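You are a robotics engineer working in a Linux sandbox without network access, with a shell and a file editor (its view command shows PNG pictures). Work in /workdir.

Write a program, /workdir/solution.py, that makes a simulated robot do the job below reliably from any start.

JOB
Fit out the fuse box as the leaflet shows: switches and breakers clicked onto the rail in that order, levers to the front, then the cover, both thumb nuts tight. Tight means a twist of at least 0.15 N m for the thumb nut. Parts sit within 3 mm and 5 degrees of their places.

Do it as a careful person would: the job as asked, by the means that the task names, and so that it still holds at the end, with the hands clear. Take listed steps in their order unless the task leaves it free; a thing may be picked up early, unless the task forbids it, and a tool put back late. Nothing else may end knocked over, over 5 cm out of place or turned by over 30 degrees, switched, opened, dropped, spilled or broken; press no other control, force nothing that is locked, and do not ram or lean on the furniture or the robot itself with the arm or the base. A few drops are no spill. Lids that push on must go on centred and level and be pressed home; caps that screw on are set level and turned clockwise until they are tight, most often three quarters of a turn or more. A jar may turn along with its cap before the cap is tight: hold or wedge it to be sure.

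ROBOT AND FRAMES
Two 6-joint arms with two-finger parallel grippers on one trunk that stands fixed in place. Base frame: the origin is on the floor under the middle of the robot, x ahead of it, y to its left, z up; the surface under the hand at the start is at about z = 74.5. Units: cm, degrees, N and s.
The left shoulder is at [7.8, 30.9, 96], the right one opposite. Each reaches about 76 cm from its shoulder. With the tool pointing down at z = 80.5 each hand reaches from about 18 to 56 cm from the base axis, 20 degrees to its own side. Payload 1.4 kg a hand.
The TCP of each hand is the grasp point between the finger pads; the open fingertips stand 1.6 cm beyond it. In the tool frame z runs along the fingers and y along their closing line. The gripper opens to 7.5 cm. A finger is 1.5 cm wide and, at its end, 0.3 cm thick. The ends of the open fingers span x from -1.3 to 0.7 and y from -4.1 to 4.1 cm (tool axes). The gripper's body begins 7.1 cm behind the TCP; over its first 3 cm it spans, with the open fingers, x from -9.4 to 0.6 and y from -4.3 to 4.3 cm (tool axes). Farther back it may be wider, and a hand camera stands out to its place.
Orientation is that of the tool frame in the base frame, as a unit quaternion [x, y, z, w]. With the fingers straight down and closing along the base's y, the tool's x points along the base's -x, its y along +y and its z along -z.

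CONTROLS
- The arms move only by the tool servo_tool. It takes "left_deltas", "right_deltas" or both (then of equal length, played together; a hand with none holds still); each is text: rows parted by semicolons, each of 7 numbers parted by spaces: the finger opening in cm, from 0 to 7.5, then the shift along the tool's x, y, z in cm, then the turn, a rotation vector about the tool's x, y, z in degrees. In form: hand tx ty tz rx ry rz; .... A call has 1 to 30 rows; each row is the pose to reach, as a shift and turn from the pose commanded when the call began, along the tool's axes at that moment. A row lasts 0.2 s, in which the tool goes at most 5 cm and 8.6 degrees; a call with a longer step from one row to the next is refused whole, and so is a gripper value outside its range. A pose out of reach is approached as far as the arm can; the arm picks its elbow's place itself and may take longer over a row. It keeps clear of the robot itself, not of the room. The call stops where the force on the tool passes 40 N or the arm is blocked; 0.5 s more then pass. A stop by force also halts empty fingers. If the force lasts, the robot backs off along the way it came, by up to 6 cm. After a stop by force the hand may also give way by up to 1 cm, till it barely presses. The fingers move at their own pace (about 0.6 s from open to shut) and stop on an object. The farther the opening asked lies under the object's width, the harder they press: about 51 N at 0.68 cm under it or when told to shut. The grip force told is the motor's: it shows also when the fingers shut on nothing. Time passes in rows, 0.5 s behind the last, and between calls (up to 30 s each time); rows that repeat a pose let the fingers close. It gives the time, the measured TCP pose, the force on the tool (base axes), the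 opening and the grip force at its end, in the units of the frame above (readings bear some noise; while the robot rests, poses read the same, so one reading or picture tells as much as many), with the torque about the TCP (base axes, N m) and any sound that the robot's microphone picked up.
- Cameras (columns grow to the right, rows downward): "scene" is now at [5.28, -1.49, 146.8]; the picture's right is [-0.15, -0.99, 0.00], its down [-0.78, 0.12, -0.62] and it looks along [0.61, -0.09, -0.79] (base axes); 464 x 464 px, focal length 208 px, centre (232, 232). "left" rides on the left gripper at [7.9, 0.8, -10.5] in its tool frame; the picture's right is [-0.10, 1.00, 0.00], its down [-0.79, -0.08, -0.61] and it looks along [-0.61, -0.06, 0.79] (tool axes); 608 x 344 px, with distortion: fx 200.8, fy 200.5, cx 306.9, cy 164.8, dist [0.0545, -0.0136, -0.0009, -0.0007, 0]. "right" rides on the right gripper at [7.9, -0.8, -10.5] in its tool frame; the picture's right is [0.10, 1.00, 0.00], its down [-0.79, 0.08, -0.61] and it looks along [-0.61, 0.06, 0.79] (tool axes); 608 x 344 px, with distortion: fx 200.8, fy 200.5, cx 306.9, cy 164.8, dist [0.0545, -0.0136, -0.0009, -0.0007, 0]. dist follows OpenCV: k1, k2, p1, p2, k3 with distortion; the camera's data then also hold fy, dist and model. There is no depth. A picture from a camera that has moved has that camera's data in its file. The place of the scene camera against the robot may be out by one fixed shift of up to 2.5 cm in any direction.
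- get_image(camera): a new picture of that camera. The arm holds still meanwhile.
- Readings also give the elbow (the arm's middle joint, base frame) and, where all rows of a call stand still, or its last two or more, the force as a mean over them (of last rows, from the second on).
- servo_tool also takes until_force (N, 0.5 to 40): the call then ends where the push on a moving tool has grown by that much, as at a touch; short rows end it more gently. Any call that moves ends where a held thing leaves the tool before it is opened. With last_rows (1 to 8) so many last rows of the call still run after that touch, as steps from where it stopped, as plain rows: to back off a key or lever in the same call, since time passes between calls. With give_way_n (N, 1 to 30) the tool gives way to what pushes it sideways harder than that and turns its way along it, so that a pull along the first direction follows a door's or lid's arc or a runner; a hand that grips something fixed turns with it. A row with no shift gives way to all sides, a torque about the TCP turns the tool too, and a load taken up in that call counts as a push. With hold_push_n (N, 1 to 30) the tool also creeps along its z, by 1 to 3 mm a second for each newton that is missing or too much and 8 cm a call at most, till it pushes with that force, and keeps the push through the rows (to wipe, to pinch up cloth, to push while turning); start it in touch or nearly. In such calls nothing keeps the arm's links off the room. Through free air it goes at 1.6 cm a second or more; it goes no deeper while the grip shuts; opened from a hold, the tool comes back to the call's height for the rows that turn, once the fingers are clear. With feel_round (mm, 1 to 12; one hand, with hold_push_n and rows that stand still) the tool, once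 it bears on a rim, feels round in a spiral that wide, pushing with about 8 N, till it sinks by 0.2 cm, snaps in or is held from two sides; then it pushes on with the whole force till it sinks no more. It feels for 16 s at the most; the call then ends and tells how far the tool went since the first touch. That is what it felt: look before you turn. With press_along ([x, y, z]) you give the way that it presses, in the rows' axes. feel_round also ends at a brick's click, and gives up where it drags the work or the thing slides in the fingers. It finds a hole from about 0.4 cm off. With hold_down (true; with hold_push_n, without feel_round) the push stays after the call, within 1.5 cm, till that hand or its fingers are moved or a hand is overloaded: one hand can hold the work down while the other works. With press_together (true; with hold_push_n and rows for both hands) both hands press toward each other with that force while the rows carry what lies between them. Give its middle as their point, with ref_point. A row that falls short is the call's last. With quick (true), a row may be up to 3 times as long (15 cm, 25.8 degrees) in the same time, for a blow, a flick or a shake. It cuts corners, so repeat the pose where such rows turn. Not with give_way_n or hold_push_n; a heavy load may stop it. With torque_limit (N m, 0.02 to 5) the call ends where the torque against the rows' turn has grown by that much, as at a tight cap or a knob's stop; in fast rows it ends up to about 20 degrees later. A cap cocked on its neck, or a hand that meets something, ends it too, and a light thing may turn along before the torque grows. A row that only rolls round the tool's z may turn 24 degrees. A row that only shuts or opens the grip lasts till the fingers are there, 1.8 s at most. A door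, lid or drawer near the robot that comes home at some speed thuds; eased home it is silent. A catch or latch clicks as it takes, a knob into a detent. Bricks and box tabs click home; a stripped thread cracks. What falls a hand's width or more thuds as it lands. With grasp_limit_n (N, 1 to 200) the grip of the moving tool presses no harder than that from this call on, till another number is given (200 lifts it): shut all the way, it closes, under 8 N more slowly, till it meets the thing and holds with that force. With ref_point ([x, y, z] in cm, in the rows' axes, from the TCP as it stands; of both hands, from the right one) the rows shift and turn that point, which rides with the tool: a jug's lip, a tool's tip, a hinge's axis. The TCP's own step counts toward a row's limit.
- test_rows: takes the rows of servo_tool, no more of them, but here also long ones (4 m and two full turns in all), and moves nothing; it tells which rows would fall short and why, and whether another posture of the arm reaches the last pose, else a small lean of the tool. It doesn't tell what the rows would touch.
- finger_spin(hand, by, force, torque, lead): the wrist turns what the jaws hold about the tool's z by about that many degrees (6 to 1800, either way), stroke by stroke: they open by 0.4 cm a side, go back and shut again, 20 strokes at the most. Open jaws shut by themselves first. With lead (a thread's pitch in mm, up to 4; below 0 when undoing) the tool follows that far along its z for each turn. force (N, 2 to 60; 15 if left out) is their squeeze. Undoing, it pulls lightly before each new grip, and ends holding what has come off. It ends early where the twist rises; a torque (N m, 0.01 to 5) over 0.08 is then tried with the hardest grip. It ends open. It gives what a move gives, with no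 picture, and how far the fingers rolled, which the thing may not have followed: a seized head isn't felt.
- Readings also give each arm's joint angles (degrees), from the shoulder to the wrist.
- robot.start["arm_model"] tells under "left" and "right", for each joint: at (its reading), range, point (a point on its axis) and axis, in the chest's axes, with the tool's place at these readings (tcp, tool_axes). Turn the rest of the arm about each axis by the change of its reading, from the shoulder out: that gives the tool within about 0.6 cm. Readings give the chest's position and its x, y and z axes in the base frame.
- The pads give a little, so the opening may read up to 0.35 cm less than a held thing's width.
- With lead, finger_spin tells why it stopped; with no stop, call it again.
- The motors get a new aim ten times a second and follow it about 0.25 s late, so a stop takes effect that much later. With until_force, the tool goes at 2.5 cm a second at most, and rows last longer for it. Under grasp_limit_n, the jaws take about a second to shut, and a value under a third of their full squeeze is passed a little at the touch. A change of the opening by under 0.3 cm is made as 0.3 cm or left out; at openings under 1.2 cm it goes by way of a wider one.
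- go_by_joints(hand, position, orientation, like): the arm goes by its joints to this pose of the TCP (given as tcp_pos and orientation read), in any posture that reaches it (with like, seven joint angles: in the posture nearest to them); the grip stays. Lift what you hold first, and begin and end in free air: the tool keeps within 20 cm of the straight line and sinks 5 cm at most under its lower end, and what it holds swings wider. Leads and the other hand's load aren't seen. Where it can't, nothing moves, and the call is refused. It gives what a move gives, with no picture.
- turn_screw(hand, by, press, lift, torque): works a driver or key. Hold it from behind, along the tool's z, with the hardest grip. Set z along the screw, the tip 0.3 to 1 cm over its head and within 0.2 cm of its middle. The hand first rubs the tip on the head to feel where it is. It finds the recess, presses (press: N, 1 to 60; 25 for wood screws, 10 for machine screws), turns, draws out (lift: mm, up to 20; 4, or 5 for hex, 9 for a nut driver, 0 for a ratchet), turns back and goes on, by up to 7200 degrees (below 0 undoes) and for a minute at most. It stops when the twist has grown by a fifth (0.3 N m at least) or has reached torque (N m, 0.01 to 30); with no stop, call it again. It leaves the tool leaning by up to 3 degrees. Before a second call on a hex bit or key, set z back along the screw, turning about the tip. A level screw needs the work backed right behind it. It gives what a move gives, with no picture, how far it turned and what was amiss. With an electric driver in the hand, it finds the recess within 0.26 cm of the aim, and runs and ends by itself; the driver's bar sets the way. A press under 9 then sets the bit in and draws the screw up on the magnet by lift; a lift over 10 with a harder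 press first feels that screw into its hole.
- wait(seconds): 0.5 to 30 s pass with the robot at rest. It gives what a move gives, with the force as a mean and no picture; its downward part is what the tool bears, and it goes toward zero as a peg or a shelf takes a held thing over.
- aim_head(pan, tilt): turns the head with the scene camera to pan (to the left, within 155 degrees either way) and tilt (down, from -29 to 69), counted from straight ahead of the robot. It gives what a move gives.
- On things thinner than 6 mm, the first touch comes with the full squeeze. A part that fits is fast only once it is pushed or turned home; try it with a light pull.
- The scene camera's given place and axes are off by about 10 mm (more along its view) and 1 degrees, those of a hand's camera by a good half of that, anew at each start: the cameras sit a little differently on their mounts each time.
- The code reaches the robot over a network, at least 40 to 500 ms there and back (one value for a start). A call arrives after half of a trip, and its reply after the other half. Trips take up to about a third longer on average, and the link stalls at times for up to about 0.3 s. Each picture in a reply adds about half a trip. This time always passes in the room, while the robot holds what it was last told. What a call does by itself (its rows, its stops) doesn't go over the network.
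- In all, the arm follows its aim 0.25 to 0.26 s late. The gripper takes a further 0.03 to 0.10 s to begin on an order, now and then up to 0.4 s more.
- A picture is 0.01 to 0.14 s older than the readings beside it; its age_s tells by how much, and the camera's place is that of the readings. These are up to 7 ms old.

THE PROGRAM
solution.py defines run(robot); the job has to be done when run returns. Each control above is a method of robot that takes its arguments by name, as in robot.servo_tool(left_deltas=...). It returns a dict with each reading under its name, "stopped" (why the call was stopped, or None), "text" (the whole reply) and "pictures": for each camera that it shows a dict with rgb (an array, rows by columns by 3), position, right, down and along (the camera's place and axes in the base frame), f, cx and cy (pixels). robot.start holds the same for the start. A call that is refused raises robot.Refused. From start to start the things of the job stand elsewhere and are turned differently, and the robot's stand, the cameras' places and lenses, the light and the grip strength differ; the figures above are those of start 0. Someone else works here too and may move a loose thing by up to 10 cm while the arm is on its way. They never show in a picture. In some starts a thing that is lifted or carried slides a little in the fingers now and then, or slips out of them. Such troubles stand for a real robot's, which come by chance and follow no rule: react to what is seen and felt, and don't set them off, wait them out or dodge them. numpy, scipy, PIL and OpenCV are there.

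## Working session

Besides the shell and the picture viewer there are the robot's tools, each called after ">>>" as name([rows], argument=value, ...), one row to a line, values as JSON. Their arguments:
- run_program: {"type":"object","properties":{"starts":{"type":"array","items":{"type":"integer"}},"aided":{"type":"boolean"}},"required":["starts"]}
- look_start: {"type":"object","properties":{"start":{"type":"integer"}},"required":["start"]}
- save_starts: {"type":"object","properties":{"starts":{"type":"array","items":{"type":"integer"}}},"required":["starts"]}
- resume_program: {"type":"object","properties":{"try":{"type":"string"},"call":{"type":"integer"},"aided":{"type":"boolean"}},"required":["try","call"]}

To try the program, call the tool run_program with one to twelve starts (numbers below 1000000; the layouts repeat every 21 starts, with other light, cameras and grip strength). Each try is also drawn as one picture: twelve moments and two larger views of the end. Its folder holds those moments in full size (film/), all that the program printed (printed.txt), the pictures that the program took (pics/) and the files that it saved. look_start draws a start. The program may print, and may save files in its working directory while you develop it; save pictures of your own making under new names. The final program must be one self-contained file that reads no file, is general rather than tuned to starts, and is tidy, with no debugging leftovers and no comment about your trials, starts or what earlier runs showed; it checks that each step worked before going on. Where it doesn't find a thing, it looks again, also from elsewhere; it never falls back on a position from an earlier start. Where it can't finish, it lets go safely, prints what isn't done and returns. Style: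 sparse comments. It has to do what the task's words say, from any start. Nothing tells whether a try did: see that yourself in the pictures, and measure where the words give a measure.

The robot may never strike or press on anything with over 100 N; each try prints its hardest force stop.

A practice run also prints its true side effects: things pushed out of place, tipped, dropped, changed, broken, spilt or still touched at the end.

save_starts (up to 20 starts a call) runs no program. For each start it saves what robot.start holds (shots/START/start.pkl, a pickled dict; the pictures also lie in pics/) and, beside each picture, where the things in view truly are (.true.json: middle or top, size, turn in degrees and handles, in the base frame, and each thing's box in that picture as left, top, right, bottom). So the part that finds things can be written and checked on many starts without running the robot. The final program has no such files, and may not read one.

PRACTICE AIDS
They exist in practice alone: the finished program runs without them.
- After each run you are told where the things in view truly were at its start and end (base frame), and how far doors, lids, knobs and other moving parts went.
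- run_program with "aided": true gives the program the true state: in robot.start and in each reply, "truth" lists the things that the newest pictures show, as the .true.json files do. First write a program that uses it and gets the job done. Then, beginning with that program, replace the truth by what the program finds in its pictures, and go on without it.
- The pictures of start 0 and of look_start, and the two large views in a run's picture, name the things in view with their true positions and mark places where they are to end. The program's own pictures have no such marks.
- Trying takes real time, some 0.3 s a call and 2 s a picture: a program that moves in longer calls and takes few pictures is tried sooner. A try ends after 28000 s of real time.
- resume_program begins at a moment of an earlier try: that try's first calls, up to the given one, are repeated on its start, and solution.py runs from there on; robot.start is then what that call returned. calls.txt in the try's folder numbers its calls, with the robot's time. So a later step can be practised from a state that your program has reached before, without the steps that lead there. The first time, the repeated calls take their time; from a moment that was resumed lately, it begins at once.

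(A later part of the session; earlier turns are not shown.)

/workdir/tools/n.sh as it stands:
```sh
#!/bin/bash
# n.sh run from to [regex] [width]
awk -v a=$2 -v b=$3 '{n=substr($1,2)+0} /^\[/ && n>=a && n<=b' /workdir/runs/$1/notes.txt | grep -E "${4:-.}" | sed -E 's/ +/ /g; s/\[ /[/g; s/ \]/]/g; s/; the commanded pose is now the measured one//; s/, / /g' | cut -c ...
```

```bash
cd /workdir; cat src/i_search.py src/j_plan.py src/k_handle.py
```

```text
# ---------------------------------------------------------------- finding things

CHANCE_MERIT = 0.75
LEANINGS = [shift(z=2) @ spin(axis, degrees) for axis in (X, Y) for degrees in (-60, -30, 30, 60)]


def patches(view, tint, size, others):
    """Rays to patches of a tint, the plainest first, leaving out those on the other bodies."""
    like = view.likeness[tint]
    peak = (cv2.GaussianBlur(like, (0, 0), 0.35 * size) - cv2.GaussianBlur(like, (0, 0), size)) * view.free
    v, u = np.nonzero((peak == cv2.dilate(peak, np.ones((2 * int(size) + 1,) * 2))) & (peak > 0.015))
    for pixel in np.c_[u, v][np.argsort(-peak[v, u])][:80]:
        around = view.rays(pixel + np.array(list(itertools.product((-3, 0, 3), repeat=2))))
        if np.abs(cast_all(others, around)[1] - TINTS[tint]).max(1).min() > 40:
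            yield around[4]


def alike(thing, T, other):
    """Whether two poses are much the same, a nut's turn about its own axis aside."""
    moved = carry(T, [(0, 0, 0), thing.mark]) - carry(other, [(0, 0, 0), thing.mark])
    return np.linalg.norm(moved[1]) < 1.2 and np.linalg.norm(moved[1] - moved[0]) < 0.6


class Finder(Mover):
    def hunches(self, view, camera, thing, point):
        """Batches of rough poses in the camera, each with its spread; the likelier batches come first."""
        turn, eye, others = camera[:3, :3], inv(camera)[:3, 3], self.bodies(camera, thing)
        if not thing.tint:
            spread = both(turn) @ np.sqrt(spreads(1.5, 1.5, 1.5, 6, 6, 8))
            yield [(camera @ shift(point[0] + x, point[1] + y, TABLE_Z), spread)
                   for x, y in itertools.product(range(-12, 13, 2), repeat=2)]
            return
        size, marks = thing.patch * view.f / np.linalg.norm(point - eye), []
        for ray in patches(view, thing.tint, size, others):
            depth, ray = cast_all(others, ray[None])[0][0], ray @ turn
            if ray[2] < -0.2 and np.linalg.norm(eye + ray * (point - eye)[2] / ray[2] - point) < 20:
                floor = max(eye[2] + depth * ray[2], TABLE_Z)
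                marks += [(unit(ray), floor)] + [(unit(ray), TABLE_Z + 1)] * int(floor > TABLE_Z + 3)
        spread = np.sqrt(spreads(*[0.15 * thing.patch + 0.15] * 2, 0.1, 7, 7, 10))
        for stances in (thing.stances[:1], thing.stances[1:], LEANINGS):
            batch = []
            for (ray, floor), stance, yaw in itertools.islice(itertools.product(marks, stances, range(0, 360, 30)), 380):
                height = floor + carry(stance, thing.mark)[2]
                T = standing(*eye + ray * (height - eye[2]) / ray[2], yaw) @ pose(stance[:3, :3]) @ shift(*-thing.mark)
                deeper = np.r_[3 * thing.shape.spacing * ray, 0, 0, 0]
                batch.append((camera @ T, both(turn) @ lever(-T[:3, :3] @ thing.mark) @ np.c_[spread, deeper]))
            yield batch

    def weighed(self, view, camera, thing, T, hunch, spread):
        """The fit near T, without merit if the tint is wrong or the thing would be inside another."""
        others = self.bodies(camera, thing)
        _, T = search(view, thing.shape, T, 0.4 * spread, others, (2.5, 1.8, 1.2, 0.9), 60)
        fit = Fit(view, thing.shape, T, others, np.linalg.inv(spread @ spread.T), hunch)
        fit.merit *= np.exp(-fit.surprise / 120)
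        if thing.tint:
            points = carry(fit.T, [thing.mark] + [thing.shape.middle] * (thing in self.breakers))
            fit.merit *= min(shape.distance(carry(inv(at), points), 1).min() for shape, at in others) > 0.15
            fit.merit *= 1 if view.sample(view.pixels(points[:1]), view.likeness[thing.tint]) > 0.05 else 0.4
        return fit

    def guesses(self, view, camera, thing, point):
        """The likeliest poses of a thing that lies somewhere round a point."""
        fits = []
        for batch, enough in zip(self.hunches(view, camera, thing, point), (1 if thing in self.nuts else 0.74, 0.7, 0)):
            rough = [(*search(view, thing.shape, T, spread, (), (4, 2.5, 2.1), 45), T, spread) for T, spread in batch]
            rough.sort(key=lambda found: -found[0])
            fits += [self.weighed(view, camera, thing, *found[1:]) for found in rough[:30 if thing.tint else 8]]
            fits = sorted((fit for fit in fits if fit.merit > CHANCE_MERIT), key=lambda fit: -fit.merit)
            if fits and fits[0].quality > enough:
                break
        return [inv(camera) @ fit.T for fit in fits]

    def ranked(self, thing, poses, sights):
        """Distinct poses with what each picture has to say for them, the best first."""
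        ranking = []
        for T in poses:
            if len(ranking) < 8 and not any(alike(thing, T, other) for other, _ in ranking):
                spread, votes = lever(-T[:3, :3] @ thing.shape.middle) @ np.sqrt(spreads(0.5, 0.5, 0.3, 3, 3, 3)), []
                for view, camera in sights:
                    turned = both(camera[:3, :3]) @ spread
                    _, near = search(view, thing.shape, camera @ T, turned, (), (4, 2.5, 2.1), 200)
                    fit = self.weighed(view, camera, thing, near, camera @ T, turned)
                    votes.append((fit.merit - CHANCE_MERIT) * min(1, fit.count / 40))
                ranking.append((inv(camera) @ fit.T if votes[-1] > 0 else T, np.array(votes)))
        return sorted((entry for entry in ranking if entry[1].sum() > 0), key=lambda entry: -entry[1].sum())

    def adopt(self, arm, view, camera, thing, ranking):
        """Takes the best pose for true if two pictures agree on it and it has no close rival."""
        T, votes = ranking[0]
        rivals = [against.sum() for other, against in ranking
                  if not alike(thing, T, other) and np.linalg.norm((T - other)[:3] @ np.r_[thing.shape.middle, 1]) < 2]
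        lead = votes.sum() - max(rivals + [2 if thing in self.nuts else 0]) * (len(votes) < 4)
        if (votes > 0.15).sum() < 2 or votes[-1] < 0.15 or lead < 0.6:
            return False
        if thing.tint:
            self.put(thing, T, spreads(1, 1, 1, 6, 6, 6))
        else:
            self.put(thing, standing(*T[:2, 3], TABLE_Z, yaw_of(T)), spreads(4, 4, 0.03, 0.1, 0.1, 8))
        if not self.track(arm, view, thing, camera @ T):
            thing.T = None
        return thing.T is not None

    def level(self, thing):
        """What seems to stand nearly level does stand level, and what nearly touches the table does touch it."""
        for stance in thing.stances[:1 if thing in self.nuts else None]:
            up = (thing.T @ inv(stance))[:3, 2]
            if up[2] > np.cos((10 if thing in self.nuts else 3.5) * DEG):
                information = spreads(0, 0, 0, 1, 1, 0) / (0.6 * DEG) ** 4
                pull = information @ np.r_[0, 0, 0, np.cross(up, Z)]
                self.belief.update(self.belief.slopes((thing, np.eye(6))), pull, information)
        foot = min(carry(thing.T, thing.shape.skin), key=lambda point: point[2])
        if abs(foot[2] - TABLE_Z) < 0.75 and self.room(foot[None], 1, thing) > 0.3:
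            information = spreads(0, 0, 1 / 0.08, 0, 0, 0)
            rows = self.belief.slopes((thing, lever(foot - thing.T[:3, 3])))
            self.belief.update(rows, information[2] * (TABLE_Z - foot[2]), information)

    def find(self, point, *things, arm=None, looks=30):
        """Looks for things from one side after another, round a point first and then all over the table."""
        right, left = sorted(board.T[1, 3] for board in (self.rack, self.tray))
        spots = itertools.product((22, 33, 44, 55), np.linspace(right - 3, left + 3, 6), [TABLE_Z + 2])
        spots = [point] * 2 + sorted(map(np.array, spots), key=lambda spot: np.linalg.norm(spot - point)) * 2
        sights, rankings = [], {thing: [] for thing in things}
        for thing in things:
            thing.T = None
        for turn, lean in itertools.islice(itertools.cycle(((-30, 10), (30, 10), (0, 25), (-60, 0), (60, 0))), looks):
            hints = [carry(T, thing.shape.middle) for thing in rankings for T, votes in rankings[thing][:1] if votes.sum() > 0.45]
            hints = [hint for hint in hints if np.linalg.norm(hint - hints[0]) < 20]
            spot = np.clip(np.mean(hints, axis=0) if hints else spots.pop(0), (20, right - 14, TABLE_Z), (62, left + 14, 99))
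            looker = arm or self.free_arm(spot)
            self.travel(looker, self.vantage(looker, spot, 20 if things[0] in self.nuts else 26, turn, lean), 7.5)
            view = self.picture(looker)
            unseen = [mark for mark in self.landmarks(spot) if things[0].tint and not self.track(looker, view, mark)]
            sights = sights[-3:] + [(view, looker.camera.tool @ inv(looker.tool))]
            for thing in list(rankings):
                poses = [T for T, _ in rankings[thing][:4]]
                rankings[thing] = self.ranked(thing, poses + self.guesses(*sights[-1], thing, spot), sights)
                if rankings[thing] and self.adopt(looker, *sights[-1], thing, rankings[thing]):
                    del rankings[thing]
            for mark in unseen:
                self.track(looker, view, mark)
            if not rankings:
                for thing in things:
                    self.level(thing)
                return
        raise Setback("not found: " + ", ".join(thing.name for thing in rankings))

    def overview(self, pan):
        """Rough poses of the box and the two boards, which stand side by side, from the head's camera."""
        self.robot.aim_head(pan=pan, tilt=52)
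        picture = self.robot.get_image(camera="scene")["pictures"]["scene"]
        view, camera = View(picture), inv(camera_pose(picture))
        spread = both(camera[:3, :3]) @ np.sqrt(spreads(2.5, 2.5, 0.5, 0, 0, 7))

        def best_near(shape, y):
            score, T = max((search(view, shape, camera @ shift(x, y, TABLE_Z), spread, (), (2.5, 2.1, 1.2), 80)
                            for x in range(34, 66, 5)), key=lambda found: found[0])
            return score, inv(camera) @ T

        shapes = self.box.shape, self.rack.shape, self.tray.shape.joined(self.cover.shape, COVER_ON_BOARD)
        layouts = itertools.product(*([best_near(shape, y) for y in range(-70, 71, 5)] for shape in shapes))
        layouts = [layout for layout in layouts if np.diff(np.sort([T[1, 3] for _, T in layout])).min() > 24]
        best = max(layouts, key=lambda layout: sum(score for score, _ in layout))
        return [standing(*T[:2, 3], TABLE_Z, yaw_of(T)) for _, T in best]


# ---------------------------------------------------------------- choosing grips

def way_in(tool):
    """The upward direction between the fingers, along which they come and go."""
    return unit(Z - tool[2, 1] * tool[:3, 1])


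def raised(tool, height):
    return shift(*height * way_in(tool)) @ tool


def free_spots(bench, thing):
    """A few spots with room for a thing, the best first."""
    if thing is bench.cover:
        return [carry(bench.tray.T, COVER_ON_BOARD)]
    sides = [board.T[1, 3] for board in (bench.rack, bench.tray)]
    spots = np.array(list(itertools.product(range(28, 52, 3), np.arange(min(sides), max(sides) + 9, 3), [TABLE_Z])))
    room = bench.room(spots + 0.7 * Z, 10, thing)
    needed = min(np.ptp(thing.shape.skin, axis=0).max() / 2 + 1, room.max())
    merit = np.where(room >= needed, room, -np.inf)
    merit -= 0.04 * np.linalg.norm(spots - thing.middle, axis=1) + 0.05 * (spots[:, 0] - 39) ** 2
    chosen = []
    while len(chosen) < 5 and merit.max() > -np.inf:
        chosen.append(spots[merit.argmax()])
        merit[np.linalg.norm(spots - chosen[-1], axis=1) < 12] = -np.inf
    return chosen


class Plan:
    """The cheapest chain of grips, with rests on the table between them, that brings a part to one of its goals."""
    START, REGRIP = 0, 4.0

    def __init__(self, bench, thing, goals):
        self.bench, self.thing, self.first_rest = bench, thing, 1 + len(goals)
        self.holds = [(arm, grip) for arm in bench.arms for grip in thing.grips]
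        if thing.holder:
            self.holds.append((thing.holder, Grip(inv(thing.T), thing.grip.width, 0, thing.grip.final)))
        yaws = [yaw_of(bench.tray.T)] if thing is bench.cover else range(0, 360, 20)
        # The hand can't lay an upturned nut quite flat; let go aslant, it settles on its side.
        stances = thing.stances[:2 if thing in bench.nuts and tilt_of(thing.place) < 120 else 3]
        rests = [standing(*spot, yaw) @ stance for spot in free_spots(bench, thing) for stance in stances for yaw in yaws]
        self.poses = np.array([thing.place] + goals + rests)
        self.costs = self.rough_costs()
        self.costs[1:self.first_rest, [not grip.final for _, grip in self.holds]] = np.inf
        if thing.holder:
            slid, turned = apart(thing.grip.T @ shift(*PAD), inv(thing.T) @ shift(*PAD))
            self.costs[1:self.first_rest, -1] += 3 * self.REGRIP * (slid > 0.8 or turned > 25)
        self.openings = {}
        while True:
            chain = self.cheapest()
            untried = [link for link in chain if link not in self.openings]
            if not untried:
                break
            if len(self.openings) > 1500:
                raise Setback(f"no free way to grip the {thing.name}")
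            for link in untried:
                self.weigh(*link)
        self.arm, self.grip = self.holds[chain[0][1]]
        self.opening = self.openings[chain[0]]
        stop = chain[0 if thing.holder else 1][0]
        self.next_pose, self.arrives = self.poses[stop], stop < self.first_rest

    def rough_costs(self):
        """Cost of each hold at each pose, by reach, lean, the table and what has just gone wrong."""
        costs = np.empty((len(self.poses), len(self.holds)))
        for k, (arm, grip) in enumerate(self.holds):
            tools = self.poses @ grip.T
            tools[self.START] = self.poses[self.START] @ grip.taking
            points, extra = hand_points(round(grip.width + 1, 1))
            lowest = (tools[:, 2, :3] @ points.T - extra).min(1) + tools[:, 2, 3] - TABLE_Z
            margin = np.minimum(arm.links.margin(tools), arm.links.margin(shift(z=2.5) @ tools) + 0.3)
            cost = grip.cost + np.maximum(2.2 - margin, 0) ** 2 + 1.5 * (1 + tools[:, 2, 2])
            cost += np.abs(arm.links.joints(tools)[:, 4:]).sum(1) / 400
            for T in self.bench.mishaps:
                cost += 2 * np.maximum(1 - np.linalg.norm((tools - T) * (1.2, 1.2, 1.2, 0.06), axis=(1, 2)), 0)
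            costs[:, k] = np.where((lowest > 0.02) & (margin > 0.6) & (np.abs(tools[:, 2, 1]) < 0.75), cost, np.inf)
        return costs

    def cheapest(self):
        """Pairs of pose and hold, in the order in which they come."""
        onward, rests = np.full(len(self.poses), np.inf), slice(self.first_rest, None)
        onward[1:self.first_rest] = 0
        usable = len(self.holds) - bool(self.thing.holder)
        for _ in range(4):
            holding = (self.costs + onward[:, None]).min(0)
            onward[rests] = self.REGRIP + (self.costs[rests] + holding)[:, :usable].min(1)
        chain, stop, hold = [], self.START, usable
        while onward[stop] > 0:
            if chain or not self.thing.holder:
                hold = (self.costs[stop] + holding)[:usable].argmin()
                chain.append((stop, hold))
            stop = (self.costs[:, hold] + onward).argmin()
            chain.append((stop, hold))
            if len(chain) > 10 or np.isinf(onward[stop] + sum(self.costs[link] for link in chain)):
                raise Setback(f"the {self.thing.name} can't be gripped where it is")
        return chain

    def weigh(self, stop, hold):
        """Picks the opening, and adds what it costs that things are near or, as a last resort, get brushed."""
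        grip = self.holds[hold][1]
        tool = self.poses[stop] @ (grip.taking if stop == self.START else grip.T)
        tools = [raised(tool, height) for height in (0, 0.7, 1.5, 2.5, 4)]
        shut = self.bench.clearance(tools, grip.width, [self.thing])
        choices = []
        for play in (1.0, 0.7, 0.4):
            opening = min(grip.width + 2 * play, 7.5)
            choices.append((min(self.bench.clearance(tools, opening, [self.thing]), play - 0.2), opening))
        room, self.openings[stop, hold] = max(choices)
        room = min(room, shut)
        if room > 0.02:
            self.costs[stop, hold] += 6 * max(0.3 - room, 0)
        else:
            self.costs[stop, hold] += 15 - 30 * room if stop == self.START and room > -0.4 else np.inf


# ---------------------------------------------------------------- taking and leaving things

OVERRUN = 1.8  # the soft arm springs on by this much once the box slides


class Handler(Finder):
    def pick(self, thing, arm, grip, opening):
        def tool(height):
            return raised(thing.T @ grip.taking, height)

        planned = tool(0)
        depth = max((carry(thing.T, thing.shape.skin) - carry(planned, FINGERTIP[0])) @ way_in(planned))
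        depth = float(np.clip(depth, 1.5, 4))
        self.travel(arm, tool(depth + 3), opening)
        self.check(arm, thing)
        if np.any(np.greater(apart(planned, tool(0)), (1.5, 8))):
            raise Setback(f"the {thing.name} has moved")
        arm.settle(tool(depth), within=0.2, tries=2)
        self.check(arm, thing)
        arm.move(tool(depth - 0.3))
        trim = arm.trim
        if arm.settle(tool(0), within=0.15, tries=1) > 0.35:
            arm.trim = trim  # a finger rests on something
            if arm.settle(tool(0), tries=0) > 0.9:
                raise Setback(f"the fingers did not get round the {thing.name}")
        arm.fingers(0)
        if abs(arm.width - grip.width) > 0.6:
            raise Setback(f"the fingers missed the {thing.name}")
        self.hold(arm, thing, grip)
        arm.move(shift(z=2.5) @ arm.tool, pace=0.7)

    def hold(self, arm, thing, grip):
        """From here on the part rides with the tool, squared up by the pads."""
        T = inv(arm.tool) @ thing.T
        pad = T @ grip.T @ shift(*PAD)
        T = shift(y=-pad[1, 3]) @ spin(np.cross(pad[:3, 1], Y), 1 / DEG, pad[:3, 3]) @ T
        about = lever(T[:3, 3] - PAD)
        self.put(thing, T, about @ spreads(0.15, 0.05, 0.2, 1 + apart(grip.T, grip.taking)[1] / 2, 2, 1) @ about.T, arm)
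        arm.held, thing.grip = thing, grip

    def release(self, arm, play=0.7):
        thing, tool = arm.held, arm.tool
        arm.held = None
        self.put(thing, thing.place, spreads(0.2, 0.2, 0.2, 1.5, 1.5, 1.5))
        arm.move(tool)
        arm.fingers(min(arm.width + 2 * play, 7.5))
        arm.move(raised(tool, 2), arm.links.leaned(raised(tool, 4.5)), pace=1)

    def set_down(self, thing, rest):
        arm = thing.holder
        self.travel(arm, shift(z=3) @ rest @ inv(thing.T))
        self.look(arm, thing, *self.landmarks(rest[:3, 3]))
        arm.settle(shift(z=1) @ rest @ inv(thing.T), within=0.25, tries=1)
        arm.move(rest @ inv(thing.T), force=-2 * Z, pace=0.5, rest=1)
        self.release(arm, 1)
        if self.look(arm, thing):
            self.level(thing)

    def withdraw(self, arm):
        """Eases off, lets go of anything that isn't a part, and rises."""
        if arm.dropped:
            self.put(arm.held, arm.held.place, spreads(2, 2, 2, 20, 20, 20))
            arm.held = None
        tool = arm.links.leaned(arm.tool, 0)
        if not arm.held:
            arm.move(tool, rest=2, opening=min(arm.width + 1.4, 7.5))
        if tool[2, 3] < TABLE_Z + 14:
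            arm.move(*(arm.links.leaned(raised(tool, height), 0.3) for height in (2, 4.5)), pace=1)

    def shove(self, arm, begin, end, at=None):
        """Takes the box along on the table, leaning into it as hard as its friction asks."""
        way = unit(end[:3, 3] - begin[:3, 3])
        force = 0.65 * self.box.weight
        with contextlib.suppress(Setback):
            arm.push(begin, [2 * way, 0.8 * force * way], pace=0.8)
            for _ in range(4):
                arm.move(end, force=force * way, at=at, pace=1, rest=1)
                short = (end[:3, 3] - arm.tool[:3, 3]) @ way
                if short < 1.2:
                    break
                force += min(0.7 * short, 4)
        moved = (arm.tool[:3, 3] - begin[:3, 3]) * (1, 1, 0)
        self.put(self.box, shift(*moved) @ self.box.T, spreads(1, 1, 0.02, 0.05, 0.05, 4))
        last = shift(*moved) @ pose(end[:3, :3], begin[:3, 3])
        arm.move(last, pace=2)
        return last

    def reach_box(self, touches, goal, opening, back=np.eye(4)):
        """Brings the arm that reaches best to one of these tool poses in the box's frame."""
        def reserve(choice):
            return min(*choice[0].links.margin(np.array([self.box.T, goal]) @ choice[1]), 2.5)

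        arm, touch = max(((arm, touch) for touch in touches for arm in self.arms), key=reserve)
        self.travel(arm, shift(z=5) @ back @ self.box.T @ touch, opening)
        self.check(arm, self.box)
        if arm.settle(back @ self.box.T @ touch, tries=0) > 1.2:
            raise Setback("the hand did not get to the box's wall")
        return arm, touch

    def drag_box(self, place):
        """Drags the open box by its front wall."""
        touches = [shift(-7.35, 0, RIM - 0.3) @ pointing(yaw, lean) for lean in (0, 12, 24) for yaw in (90, -90)]
        arm, touch = self.reach_box(touches, shift(*place), 3)
        arm.fingers(0)
        last = self.shove(arm, self.box.T @ touch, shift(*place) @ touch, place + RIM * Z)
        arm.fingers(3)
        arm.move(shift(z=4) @ last)

    def push_box(self, yaw, distance):
        """Pushes the box along yaw with shut fingers, off its middle if it has to be squared."""
        way = carry(spin(Z, yaw), X)
        aside = np.clip(yaw_of(self.box.T) * DEG * (200 / distance + 5), -4, 4)
        spot = spin(Z, yaw) @ shift(-abs(way @ (7.5, 13.5, 0)) - 0.9, aside, 5.6)
        touches = [spot @ spin(Y, -20) @ pointing(turn) for turn in (90, -90)]
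        onward, back = shift(*(distance - OVERRUN) * way), shift(*-1.6 * way)
        arm, touch = self.reach_box(touches, onward @ self.box.T, 0, back)
        arm.move(back @ self.shove(arm, self.box.T @ touch, onward @ self.box.T @ touch))
```

```bash
cd /workdir; cat src/m_job.py; cat exp/lib.py exp/e7.py exp/e9.py
```

```text
# ---------------------------------------------------------------- the job

WORK_X, WORK_Y = 38.0, -2.0  # both arms reach the whole box here
NUT_TORQUE = 0.22


class Job(Handler):
    def __init__(self, robot):
        super().__init__(robot)
        self.home, self.rolled = None, 0
        self.seats = {part: shift(0, slot_y(part.tint), RAIL_TOP - GROOVE) for part in self.breakers}
        self.seats.update({nut: shift(0, y, RIM + PLATE) for nut, y in zip(self.nuts, (-STUD_Y, STUD_Y))})
        self.seats[self.cover] = shift(z=RIM)

    def goal(self, thing):
        return self.box.T @ self.seats[thing]

    def over(self, thing, height, aside=0.0):
        """The tool pose that holds a part over its place."""
        return self.goal(thing) @ shift(0, -aside, height) @ inv(thing.T)

    def offset(self, thing):
        return inv(self.goal(thing)) @ thing.place

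    def sits(self, thing, *within):
        offset = self.offset(thing)
        turned = tilt_of(offset) / 3 if thing in self.nuts else apart(offset, np.eye(4))[1]
        return np.all(np.abs(offset[:3, 3]) < within) and turned < 4

    def fasten(self, thing):
        """From here on the part counts as a piece of the box."""
        self.box.shape = self.box.shape.joined(thing.shape, self.seats[thing][:3, 3])
        self.box.weight += thing.weight
        thing.T = None

    def survey(self, box):
        self.home, self.fixtures = None, self.fixtures[:1]
        for arm in self.arms:
            if arm.busy:
                self.park(arm)
        rough = dict(zip((box, self.rack, self.tray), self.overview(next(self.pans))))
        for thing, T in rough.items():
            self.put(thing, T, spreads(3, 3, 0.03, 0.1, 0.1, 3))
        self.find(box.middle, box, looks=5)
        for board in (self.rack, self.tray):
            self.put(board, shift(*box.T[:3, 3] - rough[box][:3, 3]) @ rough[board], spreads(1, 1, 0.03, 0.1, 0.1, 2))
        self.fence(box.T[:3, 3])
        self.find(carry(self.tray.T, COVER_ON_BOARD), self.cover, looks=6)
        self.home = box.T
        for part in self.breakers:
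            part.last_seen = self.rack.middle + 5 * Z
        for nut in self.nuts:
            nut.last_seen = carry(self.tray.T, (-10, 0, 2))
        self.find_nuts()

    def fence(self, middle):
        """Keeps the hands out of the room behind the box, where the leaflet stands, and beyond the boards."""
        right, left = sorted(board.T[1, 3] - middle[1] for board in (self.rack, self.tray))
        zones = (((15, 40), span(25), (0, 22)), ((-55, 40), (right - 60, right - 20), (0, 25)),
                 ((0, 40), (left + 25, left + 60), (0, 18)))
        self.fixtures += [(Shape([(*zone, WHITE)]), shift(*middle)) for zone in zones]

    def find_nuts(self):
        with contextlib.suppress(Setback):
            self.find(np.mean([nut.last_seen for nut in self.nuts], axis=0), *self.nuts, looks=6)
            # A nut that lies gets the nearer stud.
            seats = sorted((self.seats[nut] for nut in self.nuts), key=lambda seat: apart(self.box.T @ seat, self.tray.T))
            self.seats.update(zip(sorted(self.nuts, key=lambda nut: -tilt_of(nut.T)), seats))

    def review(self, thing, arm=None):
        """Looks at a thing from above, and searches for it if it is not where it should be."""
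        if thing.T is not None:
            looker = arm or self.free_arm(thing.middle)
            self.travel(looker, self.vantage(looker, thing.middle, 26), 7.5)
            with contextlib.suppress(Setback):
                return self.check(looker, thing)
        self.find(thing.last_seen, thing, arm=arm)

    def fetch_box(self, box):
        place = np.array([WORK_X, min(WORK_Y, carry(self.rack.T, self.rack.shape.skin)[:, 1].min() - 17), TABLE_Z])
        for slack in (1, 1.3, 2):
            if np.all(np.abs([*(box.T[:3, 3] - place)[:2], yaw_of(box.T)]) < slack * np.array([1.5, 1.8, 5])):
                break
            self.drag_box(place)
            self.review(box)
        self.find(box.middle, box, arm=self.free_arm(self.rack.middle))
        with contextlib.suppress(Setback):
            self.find(self.breakers[0].last_seen, *sorted(self.breakers, key=lambda part: part.tint == "black"), looks=8)

    def return_box(self, box):
        for _ in range(8):
            x, y, _ = self.home[:3, 3] + (-0.5, 0.5, 0) - box.T[:3, 3]
            if abs(y) > 2.1:
                self.push_box(90 * np.sign(y), abs(y) / np.ceil(abs(y) / 13))
            elif x > 2.1:
                self.push_box(0, x / np.ceil(x / 13))
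            else:
                return
            self.review(box)
        raise Setback("the box did not get back to its place")

    def bring(self, thing):
        """Gets a part into a grip from which it can be fitted."""
        for _ in range(10):
            plan = Plan(self, thing, [self.goal(thing) @ spin(Z, yaw) for yaw in range(0, 360, 15 if thing in self.nuts else 360)])
            if not thing.holder:
                self.pick(thing, plan.arm, plan.grip, plan.opening)
                self.check(plan.arm, thing)
            elif plan.arrives:
                self.seats[thing] = inv(self.box.T) @ plan.next_pose
                return thing.holder
            else:
                self.set_down(thing, plan.next_pose)
        raise Setback(f"no good grip on the {thing.name}")

    def snapped(self):
        return any("snap" in arm.heard for arm in self.arms)

    def fit_breaker(self, part):
        if not (self.snapped() and self.sits(part, 0.3, 0.3, 0.3)):
            arm = self.bring(part)
            self.left.heard = self.right.heard = ""
            self.lower_breaker(arm, part)
            self.press_breaker(arm, part)
        if part.holder:
            self.release(part.holder)
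        self.fasten(part)
        self.left.heard = self.right.heard = ""

    def lower_breaker(self, arm, part):
        """Brings it down a little to the right of its place, and slides it down its left neighbour."""
        self.travel(arm, self.over(part, 8, 1))
        self.check(arm, part, self.box)
        arm.move(self.over(part, 6, 1), self.over(part, 4, 0.8))
        arm.settle(self.over(part, 3.4, 0.6), part.T[:3, 3], 0.2, 2)
        self.check(arm, part, self.box)
        height = 3.1 if part is self.breakers[-1] else 1.2
        arm.settle(self.over(part, height, 0.3), part.T[:3, 3], 0.15)
        back, left, foot = self.goal(part)[:3, (0, 1, 3)].T
        arm.move(self.over(part, height), force=left, at=foot + (height + 1.5) * Z, pace=0.5)
        arm.move(self.over(part, 0), force=left - 2.5 * Z, at=foot + 3 * Z, pace=0.4, rest=1)
        self.check(arm, part, self.box)
        if not self.sits(part, 0.2, 0.25, 0.3):
            arm.push(self.over(part, 0), [2 * k * back + 2 * left - 3 * Z for k in (1, -1, 0)], foot, pace=0.4, rest=1)
            self.check(arm, part, self.box)
        if not self.sits(part, 0.25, 0.3, 0.36):
            raise Setback(f"the {part.name} did not drop onto the rail")

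    def press_breaker(self, arm, part):
        left, foot = self.goal(part)[:3, (1, 3)].T
        with contextlib.suppress(Setback):
            for force in (20, 28, 35):
                if not self.snapped():
                    arm.push(self.over(part, 0), [0.5 * left - force * Z], foot, rest=2)
        arm.push(self.over(part, 0), [-2 * Z], foot)
        if not self.snapped():
            raise Setback(f"the {part.name} did not click")

    def lower_onto_studs(self, thing, heights, seated):
        """Lines a part up from some heights, and lets it down till it is no higher than seated."""
        arm = self.bring(thing)
        self.travel(arm, self.over(thing, 4.5))
        self.check(arm, thing, self.box)
        # Lower down, a nut's glossy top can't be told from the switches behind it.
        watched = [self.box] if thing in self.nuts else [thing, self.box]
        for height in heights:
            arm.settle(self.over(thing, height), thing.T[:3, 3], 0.08)
            self.check(arm, *watched)
        if not self.sits(thing, 0.25, 0.25, 3):
            raise Setback(f"the {thing.name} is not lined up")
        middle = self.goal(thing)[:3, 3]
        arm.move(self.over(thing, seated / 2), force=-2 * Z, at=middle, pace=0.3, rest=2)
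        self.check(arm, *watched)
        for size in (1.5, 2.5):
            if not self.sits(thing, 0.3, 0.3, seated):
                circle = [(size * np.cos(a), size * np.sin(a), -1) for a in range(8)]
                arm.push(self.over(thing, seated / 2), circle + [-2 * Z], middle, pace=0.5, rest=2)
                self.check(arm, *watched)
        if not self.sits(thing, 0.35, 0.35, seated + 0.1):
            raise Setback(f"the {thing.name} did not go onto its stud")
        self.release(arm)
        self.check(arm, thing, self.box)

    def fit_cover(self, cover):
        def seated():
            return not cover.holder and self.sits(cover, 0.3, 0.3, 0.3) and tilt_of(self.offset(cover)) < 1.8

        if not seated():
            self.lower_onto_studs(cover, (2.8, 1.9, 1.9), 0.2)
        if not seated():
            raise Setback("the cover is not down")
        self.fasten(cover)
        self.find_nuts()

    def fit_nut(self, nut):
        if nut.holder or not self.sits(nut, 0.35, 0.35, 0.9):
            self.rolled = 0
            self.lower_onto_studs(nut, (1.8, 1.55), 0.8)
        if not self.sits(nut, 0.35, 0.35, 0.9):
            raise Setback("the nut did not stay on its stud")
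        self.tighten(nut)
        self.fasten(nut)

    def tighten(self, nut):
        """Turns until the torque has been reached twice at the foot of the thread; backs off if it binds before."""
        def tool(height):
            height += KNURL + np.clip(self.offset(nut)[2, 3], 0, 0.7)
            return self.box.T @ pinch(self.seats[nut][:3, 3] + height * Z, pointing(yaw))

        arm = self.free_arm(nut.middle)
        out = nut.middle - arm.links.base
        yaw = np.arctan2(out[1], out[0]) / DEG
        self.travel(arm, tool(4), 4.5)
        self.check(arm, nut, self.box)
        stops = jams = 0
        for _ in range(10):
            arm.settle(tool(0), within=0.1)
            rolled, stopped = arm.twist(720, NUT_TORQUE, 30 if stops else 18)
            self.rolled += rolled
            arm.move(shift(z=3) @ arm.tool, tool(3), opening=4.5)
            self.check(arm, nut, self.box)
            down = self.offset(nut)[2, 3] < (0.32 if self.rolled > 1440 else 0.08)
            stops += stopped and down
            jams = jams + 1 if stopped and not down else 0
            if stops == 2:
                return
            if jams == 3:
                arm.settle(tool(0))
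                arm.twist(-360, 2 * NUT_TORQUE, 30)
                break
        raise Setback("the nut did not run down its thread")

    def recover(self, thing):
        for arm in self.arms:
            if arm.busy:
                self.mishaps.append(arm.tool)
                with contextlib.suppress(Setback):
                    self.withdraw(arm)
        if self.home is None:
            return
        if thing.holder and not self.look(thing.holder, thing):
            self.lay_aside(thing)
        if thing is self.box or self.box in self.doubted or self.box.T is None:
            self.review(self.box)
        if thing.grips and not thing.holder:
            if thing.T is not None and not self.sits(thing, 0.4, 0.4, 0.9):
                thing.T = None
            self.review(thing)

    def lay_aside(self, thing):
        """Lets go of a part just over a free spot."""
        arm, spot = thing.holder, free_spots(self, thing)[0]
        lowest = carry(thing.place, thing.shape.skin)[:, 2].min()
        tool = shift(*(spot - thing.middle)[:2], spot[2] - lowest) @ arm.tool
        self.travel(arm, shift(z=3) @ tool)
        arm.move(arm.links.leaned(shift(z=0.3) @ tool), pace=0.5)
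        self.release(arm, 1.5)

    def persist(self, step, thing, tries=10):
        self.mishaps = []
        for attempt in range(tries):
            try:
                if attempt or thing.T is None:
                    self.recover(thing)
                step(thing)
                return True
            except (Setback, self.robot.Refused) as trouble:
                print(f"{thing.name}, try {attempt + 1}: {trouble}")
        return False

    def stand_clear(self):
        for arm in self.arms:
            for step in (self.withdraw, lambda arm: arm.held and self.lay_aside(arm.held), self.park):
                if arm.busy or arm.held:
                    with contextlib.suppress(Setback, self.robot.Refused):
                        step(arm)

    def work(self):
        steps = [("find the fuse box", self.survey, self.box), ("draw the box near", self.fetch_box, self.box)]
        steps += [(f"fit the {part.name}", self.fit_breaker, part) for part in self.breakers]
        steps += [("fit the cover", self.fit_cover, self.cover)]
        steps += [(f"tighten the {which} nut", self.fit_nut, nut) for which, nut in zip(("first", "second"), self.nuts)]
        while steps and self.persist(*steps[0][1:]):
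            steps.pop(0)
        undone = [what for what, _, _ in steps]
        if undone:
            self.stand_clear()
        if self.home is not None and not self.persist(self.return_box, self.box):
            undone.append("put the box back")
        self.stand_clear()
        print("Not done: " + "; ".join(undone) if undone else "The fuse box is fitted out.")


def run(robot):
    Job(robot).work()


import pickle, time, traceback
np.set_printoptions(precision=2, suppress=True, linewidth=200)
LOG, NOTES = [], []
def note(*a):
    NOTES.append(f'[{len(LOG)}] ' + ' '.join(str(np.round(x, 2)) if isinstance(x, (float, np.floating)) else str(x) for x in a))
def show(T): return np.r_[T[:3, 3], rotvec(T[:3, :3]) / DEG]
def showgap(a, b): g = gap(a, b); return np.r_[g[:3], g[3:] / DEG]
def ori(x, y, z, yaw=0, lean=0, roll=0): return shift(x, y, z) @ pointing(yaw, lean) @ spin(X, -roll)
class Spy:
    def __init__(s, robot): s._r = robot; s.start = robot.start; s.Refused = robot.Refused; s.truth = {}; s.eat(robot.start)
    def eat(s, r):
        n = 0
        for t in r.get('truth') or []:
            k = t['name']
            if k == 'thumb nut': k += str(n); n += 1
            s.truth[k] = t
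    def __getattr__(s, k):
        def call(**kw):
            r = getattr(s._r, k)(**kw); s.eat(r)
            LOG.append(dict(tag=k, kw=kw, r=r))
            txt = ' | '.join(l for l in r['text'].split('\n') if not l.startswith(('clock', 'left_', 'right_', 'chest', 'head', 'left joints', 'right joints', 'stopped in', 'truth')))
            side = kw.get('hand') or ('left' if 'left_deltas' in kw else 'right')
            if k in ('get_image', 'aim_head'): note('pic', *kw.values())
            else: note(k[:5], side[0], 't=%.1f' % r['clock'], r[side + '_tcp_pos'], 'F', r.get(side + '_mean force', r[side + '_force']), 'g', r[side + '_grip_width'], r[side + '_grasp_force'], {a: b for a, b in kw.items() if 'deltas' not in a} or '', r['stopped'] or '', txt[:300])
            return r
        return call
def true_pose(robot, name):
    for k, t in robot.truth.items():
        if k == name or k.split()[0] + ' part' == name or (name == 'cover' and k == 'fuse box cover'):
            if name == 'cover' and k == 'cover board': continue
            return standing(t['centre'][0], t['centre'][1], t['foot_top_z'][0], t['yaw'] + 90)
FITS = []
_fit = Fit.__init__
def fit_init(self, view, shape, T, others=(), prior=None, expected=None, *a, **k):
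    _fit(self, view, shape, T, others, prior, expected, *a, **k)
    s = gap(expected, self.T) if expected is not None else None
    self.chi = s @ prior @ s if s is not None else 0; FITS.append(self)
Fit.__init__ = fit_init
_track = Bench.track
def track(self, arm, view, thing, *a, **k):
    t0 = time.process_time(); before = inv(arm.tool) @ thing.place; FITS.clear()
    ok = _track(self, arm, view, thing, *a, **k)
    fit = max(FITS, key=lambda f: f.quality)
    LOG[-1].setdefault('fits', []).append((thing.name, fit.T, carry(fit.T, fit.outline.points), fit.hits, fit.outline.sure))
    LOG[-1].update(mount=arm.camera.tool, tool=arm.tool, read=arm.read, width=arm.width, world=[(t.name, t.place) for t in self.known()])
    note('   fit' if ok else '   NOFIT', thing.name, *['q%.2f/%d/x%d' % (f.quality, f.count, f.chi) for f in FITS], 'at', show(thing.place), 'chg', showgap(before, inv(arm.tool) @ thing.place), '%.1fs' % (time.process_time() - t0))
    return ok
Bench.track = track
_play = Arm.play
def play(self, *a, **k):
    try: return _play(self, *a, **k)
    finally: LOG[-1].update(cmd=self.command, read=self.read, side=self.side)
Arm.play = play
_plan = Plan.__init__
def plan(self, bench, thing, *a, **k):
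    t0 = time.process_time(); _plan(self, bench, thing, *a, **k)
    out = []
    for s, h in self.cheapest():
        arm, g = self.holds[h]; T = self.poses[s] @ g.T
        out.append(f'{arm.side[0]} w{g.width:.1f} at {np.round(T[:3, 3])} z{np.round(T[:3, 2], 1)} m{arm.links.margin(T):.1f} c{self.costs[s, h]:.1f}')
    note('PLAN', thing.name, ' > '.join(out), len(self.openings), '%.1fs' % (time.process_time() - t0))
Plan.__init__ = plan
_sb = Setback.__init__
def sb(self, *a): _sb(self, *a); note('SETBACK', *a)
Setback.__init__ = sb
def run(robot):
    try: main(Spy(robot))
    except Exception: note(traceback.format_exc()); print(traceback.format_exc()[-900:])
    finally:
        pickle.dump(dict(start=robot.start, log=LOG), open('log.pkl', 'wb')); open('notes.txt', 'w').write('\n'.join(NOTES))
def seed(b, robot):
    for t in b.things:
        T = true_pose(robot, t.name + (str(b.nuts.index(t)) if t in b.nuts else ''))
        if T is not None: b.put(t, T, spreads(.3, .3, .03, .1, .1, 1))
def mv(x=0, y=0, z=0): return np.array([x, y, z, 0, 0, 0.])
def tru(robot, name):
    B = true_pose(robot, 'fuse box')
    if B is None: return ''
    for k, t in robot.truth.items():
        if k == name or k.split()[0] + ' part' == name or (name == 'cover' and k == 'fuse box cover'):
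            return f"TRUE {carry(inv(B), t['centre'])} yaw {t['yaw'] - robot.truth['fuse box']['yaw']} tilt {t['tilt']} box {B[:2, 3]} {yaw_of(B):.0f}"
_ranked = Finder.ranked
def ranked(self, thing, poses, sights):
    r = _ranked(self, thing, poses, sights)
    note('   RANK', thing.name, len(poses), *[f'{carry(T, thing.shape.middle).round(1)} t{tilt_of(T):.0f} y{yaw_of(T):.0f} {v.round(1)};' for T, v in r[:3]], 'cpu %.0f' % time.process_time())
    return r
Finder.ranked = ranked
def make(robot, tries=5):
    b = Job(robot); _check = b.check
    def check(arm, *things):
        try: _check(arm, *things)
        finally:
            t = arm.held or things[0]
            if t.grips and b.box.T is not None: note('REL', t.name, show(b.offset(t)), *([tru(robot, 'thumb nut%d' % k) for k in (0, 1)] if t in b.nuts else [tru(robot, t.name)]))
            elif not t.grips: note('BOX', show(t.T), tru(robot, 'fuse box'))
    b.check = check
    _p = b.persist
    def persist(step, thing): note('STEP', step.__name__, thing.name); return _p(step, thing, tries)
    b.persist = persist
    return b
def main(robot):
    b = make(robot, 6); b.work(); print(len(LOG), 'calls', 'cpu %.0f' % time.process_time(), 'MB', __import__('resource').getrusage(0).ru_maxrss // 1024)
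def main(robot):
    b = make(robot, 6); rnd = np.random.default_rng(int(abs(np.sum(robot.start['pictures']['left']['rgb'][::9, ::9]))))
    inner = Arm.play; done = []
    def play(self, commands, opening=None):
        if self.held and opening is None and self.held not in done and apart(self.command, commands[-1])[0] > 3:
            k = rnd.integers(1, min(len(commands), 30) + 1)
            if carry(commands[k - 1] @ self.held.T, self.held.shape.skin)[:, 2].min() > 79.5 and rnd.random() < 0.4:
                done.append(self.held)
                inner(self, commands[:k]); note('INJECT', self.held.name, self.held.middle)
                self.note(robot.servo_tool(**{self.side + '_deltas': '; '.join([f'{min(self.width + 1.2, 7.5):.2f} 0 0 0 0 0 0'] * 4 + ['0 0 0 0 0 0 0'] * 4)}))
                commands = commands[k - 1:k]
        return inner(self, commands, opening)
    Arm.play = play
    b.return_box = lambda box: None; b.return_box.__name__ = 'none'
    b.tighten = lambda nut: None
    b.work(); print(len(LOG), 'calls', 'cpu %.0f' % time.process_time())
```

```bash
cd /workdir; cat tools/off.py tools/ed.py tools/o.py tools/nn.sh tools/drops.py; ls runs | tail -20; du -sh runs; df -h . | tail -1
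```

```text
exec(open('/workdir/tools/s.py').read())
import time
class R0:
    Refused=KeyError
    def __init__(s,start): s.start=start
def bench_at(run,n):
    d=load(run);b=Job(R0(d['start']))
    e=next(e for e in d['log'][:n][::-1] if 'world' in e)
    todo=list(b.things)
    for name,T in e['world']:
        t=next(t for t in todo if t.name==name);todo.remove(t);b.put(t,T,spreads(.3,.3,.03,.1,.1,1))
    return b,d
def chain(p):
    out=[]
    for s,h in p.cheapest():
        arm,g=p.holds[h];T=p.poses[s]@g.T
        out.append(f'{arm.side[0]} w{g.width:.1f} at {np.round(T[:3,3])} z{np.round(T[:3,2],1)} m{arm.links.margin(T):.1f} c{p.costs[s,h]:.1f}')
    return ' > '.join(out)
def dress(b):
    for t in b.breakers+[b.cover]: b.fasten(t)
class P(Plan):
    def __init__(s,*a):
        s.ok=False
        try: super().__init__(*a);s.ok=True
        except Setback as e: s.err=e
def goals(b,t): return [b.goal(t) @ spin(Z, yaw) for yaw in range(0, 360, 15 if t in b.nuts else 360)]
def sub(p,*pairs):
    s=open(p).read()
    for a,b in pairs:
        assert s.count(a)==1,(s.count(a),a)
        s=s.replace(a,b)
    open(p,'w').write(s)
def cut(p,a,b,new):
    s=open(p).read();i=s.index(a);j=s.index(b,i+1) if b else len(s)
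    open(p,'w').write(s[:i]+new+s[j:])
# overlay: o.py run scale cols n...
import sys;sys.path.insert(0,'/workdir/tools')
from u import *
exec(''.join(open(f).read() for f in sorted(glob.glob('/workdir/src/[a-e]_*.py'))))
d=load(sys.argv[1])['log'];sc=float(sys.argv[2]);ims=[]
for n in sys.argv[4:]:
    crop=(60,0,560,260);raw=n.endswith('r');n=n.rstrip('r')
    if ':' in n: n,c=n.split(':');crop=tuple(map(int,c.split(',')))
    e=d[int(n)-1];cam,p=next(iter(e['r']['pictures'].items()));v=View(p)
    if cam=='scene' and crop==(60,0,560,260): crop=(0,100,464,360)
    im=cv2.resize((255*np.clip(v.image/255,0,1)**.8).astype(np.uint8),None,fx=sc,fy=sc,interpolation=cv2.INTER_CUBIC)
    for name,T,pts,hits,sure in ([] if raw else e.get('fits',[])):
        for (x,y),h,s in zip((v.pixels(pts)+.5)*sc-.5,hits,sure):
            if abs(x)<1e4 and abs(y)<1e4: cv2.circle(im,(int(x*16),int(y*16)),12,((0,255,0) if s else (0,200,255)) if h else ((255,0,0) if s else (255,0,255)),-1,cv2.LINE_AA,4)
    im=np.ascontiguousarray(im[int(crop[1]*sc):int(crop[3]*sc),int(crop[0]*sc):int(crop[2]*sc)][::(1 if cam=='scene' else -1),::(1 if cam=='scene' else -1)])
    cv2.putText(im,n,(3,12),0,.45,(255,255,0));ims.append(im)
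sheet(ims,int(sys.argv[3]))
#!/bin/bash
/workdir/tools/n.sh $1 $2 $3 "$4" 400 | sed -E 's/box \[[^]]*\] -?[0-9]+//g; s/w2.4 at //g; s/thumb nut//; s/chg.*//; s/ t=[0-9.]+//; s/\. / /g; s/\.\]/]/g' | cut -c1-${5:-190}
import sys,re,glob
for r in sorted(glob.glob(f'/workdir/runs/{sys.argv[1]}*')):
    print(r[14:]);L=open(r+'/notes.txt').read().split('\n')
    for i,l in enumerate(L):
        if 'left the fingers' in l and 'SETBACK' in l:
            inj=[x for x in L[max(0,i-6):i] if 'INJECT' in x]
            rel=next((x for x in L[i:] if ' REL ' in x),'')
            print('  ',re.sub(' +',' ',(inj[0].replace('INJECT','') if inj else 'REAL '+l[:26].replace('SETBACK the',''))+' -> '+rel[:5]+re.sub(r'TRUE|box \[.*?\] -?\d+','',rel[rel.find('TRUE'):])))
016_start5
016_start8
017_start22
017_start23
017_start24
017_start25
017_start32
017_start8
018_start13
018_start16
018_start19
018_start20
018_start22
018_start9
019_start26
019_start27
019_start28
019_start31
019_start33
019_start36
3.5G	runs
/dev/vda        252G  5.0G   77G   7% /
```

```bash
cd /workdir; for r in runs/019*; do echo == $r; grep -E "INJECT|SETBACK" $r/notes.txt | cut -c1-120 | tail -8; done
```

```text
== runs/019_start26
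[388] SETBACK the black part left the fingers
[516] INJECT green part [51.85 21.96 91.16]
[518] SETBACK the green part left the fingers
[559] SETBACK the green part left the fingers
[564] SETBACK the green part can't be gripped where it is
[569] SETBACK the green part can't be gripped where it is
[574] SETBACK the green part can't be gripped where it is
[579] SETBACK the green part can't be gripped where it is
== runs/019_start27
[273] SETBACK the blue part left the fingers
[320] INJECT black part [47.73 26.26 90.48]
[322] SETBACK the black part left the fingers
[385] SETBACK not found: black part
[452] SETBACK not found: black part
[515] SETBACK not found: black part
[578] SETBACK not found: black part
[641] SETBACK not found: black part
== runs/019_start28
[338] SETBACK the blue part is not where it should be
[406] INJECT black part [47.34 30.91 84.06]
[408] SETBACK the black part left the fingers
[474] SETBACK not found: black part
[537] SETBACK not found: black part
[600] SETBACK not found: black part
[665] SETBACK not found: black part
[728] SETBACK not found: black part
== runs/019_start31
[528] SETBACK the thumb nut left the fingers
[572] INJECT thumb nut [ 37.69 -35.58  85.65]
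[574] SETBACK the thumb nut left the fingers
[595] SETBACK the fingers missed the thumb nut
[616] SETBACK the fingers missed the thumb nut
[637] SETBACK the fingers missed the thumb nut
[659] SETBACK the fingers missed the thumb nut
[682] SETBACK the fingers missed the thumb nut
== runs/019_start33
[80] SETBACK no free way for the arm
[99] SETBACK no free way for the arm
[101] SETBACK no free way for the arm
[103] SETBACK no free way for the arm
[103] SETBACK no free way for the arm
[103] SETBACK no free way for the arm
[103] SETBACK no free way for the arm
[103] SETBACK no free way for the arm
== runs/019_start36
[66] SETBACK the red part left the fingers
[117] INJECT orange part [42.96  3.26 91.39]
[119] SETBACK the orange part left the fingers
[134] SETBACK the orange part can't be gripped where it is
[142] SETBACK the orange part can't be gripped where it is
[149] SETBACK the orange part can't be gripped where it is
[156] SETBACK the orange part can't be gripped where it is
[163] SETBACK the orange part can't be gripped where it is
```

```bash
cd /workdir; tools/nn.sh 019_start33 50 104 "INJECT|SETBACK|PLAN|REL|servo" 170 | tail -50
```

```text
[63] servo l [44.14 11.05 93.07] F [-0.8 1.0 0.0] g 7.46 0.1 
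[65] servo l [55.71 17.25 93.43] F [-0.2 0.0 0.7] g 7.46 0.2 
[66] PLAN red part l w3.5 at [61 17 82] z[0.8 0.4 -0.5] m5.7 c2.4 > l w3.5 at [29 51 78] z[-0.1 -0.5 -0.9] m4.2 c1.8 > l w4.5 at [28 48 81] z[0.2 -0 -1] m8.7 c0.2 > l w4.
[67] servo l [55.46 17.11 101.16] F [-0.9 0.3 0.0] g 7.46 0.1 
[68] servo l [60.52 16.98 101.44] F [0.9 0.1 0.5] g 5.46 0.0 
[69] servo l [60.82 16.76 88.14] F [0.0 -0.4 1.0] g 5.46 0.1 
[70] REL red part [26.11 14.65 2.01 20.52 -88.59 20.25] TRUE [22.9 19.3 4.1] yaw 26.0 tilt 90 
[71] servo l [60.86 16.76 85.0] F [-0.1 0.0 1.5] g 5.46 0.0 
[72] servo l [60.83 16.86 84.81] F [-0.2 0.0 0.9] g 5.46 0.0 
[73] REL red part [26.13 14.79 1.86 20.23 -87.71 20.29] TRUE [22.9 19.3 4.1] yaw 26.0 tilt 90 
[74] servo l [60.76 17.06 84.15] F [-0.3 -0.3 0.5] g 5.46 0.1 
[75] servo l [60.89 16.95 82.03] F [-0.9 0.2 1.0] g 5.46 0.1 
[76] servo l [60.88 16.98 81.88] F [-0.09 -0.1 0.62] g 3.51 59.9 
[77] servo l [60.61 17.1 83.62] F [-0.4 -0.4 -2.3] g 3.51 60.5 
[78] REL red part [25.83 14.88 3.62 20.34 -87.89 19.76] TRUE [22.6 19.4 5.6] yaw 25.0 tilt 90 
[78] PLAN red part l w3.5 at [28 51 78] z[-0.1 -0.5 -0.9] m4.2 c0.3 > l w4.5 at [28 48 81] z[0.2 -0 -1] m8.7 c0.2 > l w4.5 at [38 4 83] z[-0 -0.2 -1] m5.5 c0.3 25 0.7s
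[78] SETBACK no free way for the arm
[79] servo l [61.39 16.99 89.56] F [1.3 -0.5 -0.8] g 0.0 34.3 stopped in row 4 (left hand): the held thing left the tool 
[79] SETBACK the red part left the fingers
[80] SETBACK no free way for the arm
[81] servo l [61.37 16.91 89.48] F [0.28 -0.38 -0.18] g 1.4 0.0 
[82] servo l [61.13 16.98 101.04] F [-1.4 1.3 -1.0] g 1.4 0.1 
[83] servo l [55.81 17.59 101.26] F [-2.3 1.1 -0.5] g 7.48 0.0 
[84] servo l [55.89 17.64 93.92] F [1.0 0.1 0.7] g 7.48 0.0 
[86] servo l [55.52 18.67 92.95] F [0.4 0.3 0.2] g 7.48 0.0 
[87] PLAN red part l w3.5 at [61 19 82] z[0.8 0.4 -0.5] m6.0 c6.1 > l w3.5 at [29 51 78] z[-0.1 -0.5 -0.9] m4.2 c1.8 > l w4.5 at [28 48 81] z[0.2 -0 -1] m8.7 c0.2 > l w4.
[88] servo l [55.33 18.74 101.43] F [2.6 0.1 1.1] g 7.48 0.0 
[89] servo l [60.38 18.34 101.37] F [-1.2 0.3 -1.5] g 5.47 0.1 
[90] servo l [60.6 18.22 88.19] F [-0.6 0.3 -0.8] g 5.47 0.1 
[91] REL red part [25.93 15.9 2.02 19.45 -88.77 19.28] TRUE [22.7 20.6 4.1] yaw 24.0 tilt 90 
[92] servo l [60.65 18.21 85.22] F [-0.4 -0.3 -0.4] g 5.47 0.0 
[93] servo l [60.63 18.21 84.57] F [0.4 -0.6 0.2] g 5.47 0.0 
[94] REL red part [25.93 15.9 2 19.32 -88.66 19.23] TRUE [22.7 20.6 4.1] yaw 24.0 tilt 90 
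[95] servo l [60.57 18.25 84.22] F [-0.1 -0.2 0.4] g 5.47 0.1 
[96] servo l [60.77 18.19 81.97] F [-0.2 -0.2 -0.3] g 5.47 0.2 
[97] servo l [60.75 18.19 81.95] F [-0.45 -0.06 0.68] g 3.51 60.5 
[98] servo l [60.94 18.14 84.58] F [-0.4 0.3 -0.8] g 3.49 58.7 
[99] REL red part [25.97 15.74 2.09 19.83 -88.19 18.55] TRUE [22.7 20.4 4.1] yaw 25.0 tilt 90 
[99] PLAN red part l w3.5 at [29 54 78] z[-0.1 -0.5 -0.9] m3.5 c0.3 > l w4.5 at [28 48 81] z[0.2 -0 -1] m8.7 c0.2 > l w4.5 at [38 4 83] z[-0 -0.2 -1] m5.5 c0.3 25 0.7s
[99] SETBACK no free way for the arm
[100] servo l [60.83 18.26 88.65] F [1.8 -1.4 -3.1] g 3.46 60.2 
[101] PLAN red part l w3.5 at [29 54 78] z[-0.1 -0.5 -0.9] m3.5 c0.3 > l w4.5 at [28 48 81] z[0.2 -0 -1] m8.7 c0.2 > l w4.5 at [38 4 83] z[-0 -0.2 -1] m5.5 c0.3 25 0.7s
[101] SETBACK no free way for the arm
[102] servo l [60.71 18.3 92.84] F [-0.3 0.3 -2.0] g 3.46 59.9 
[103] PLAN red part l w3.5 at [29 54 78] z[-0.1 -0.5 -0.9] m3.5 c0.3 > l w4.5 at [28 48 81] z[0.2 -0 -1] m8.7 c0.2 > l w4.5 at [38 4 83] z[-0 -0.2 -1] m5.5 c0.3 25 0.7s
[103] SETBACK no free way for the arm
[103] SETBACK no free way for the arm
[103] SETBACK no free way for the arm
[103] SETBACK no free way for the arm
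[103] SETBACK no free way for the arm
```

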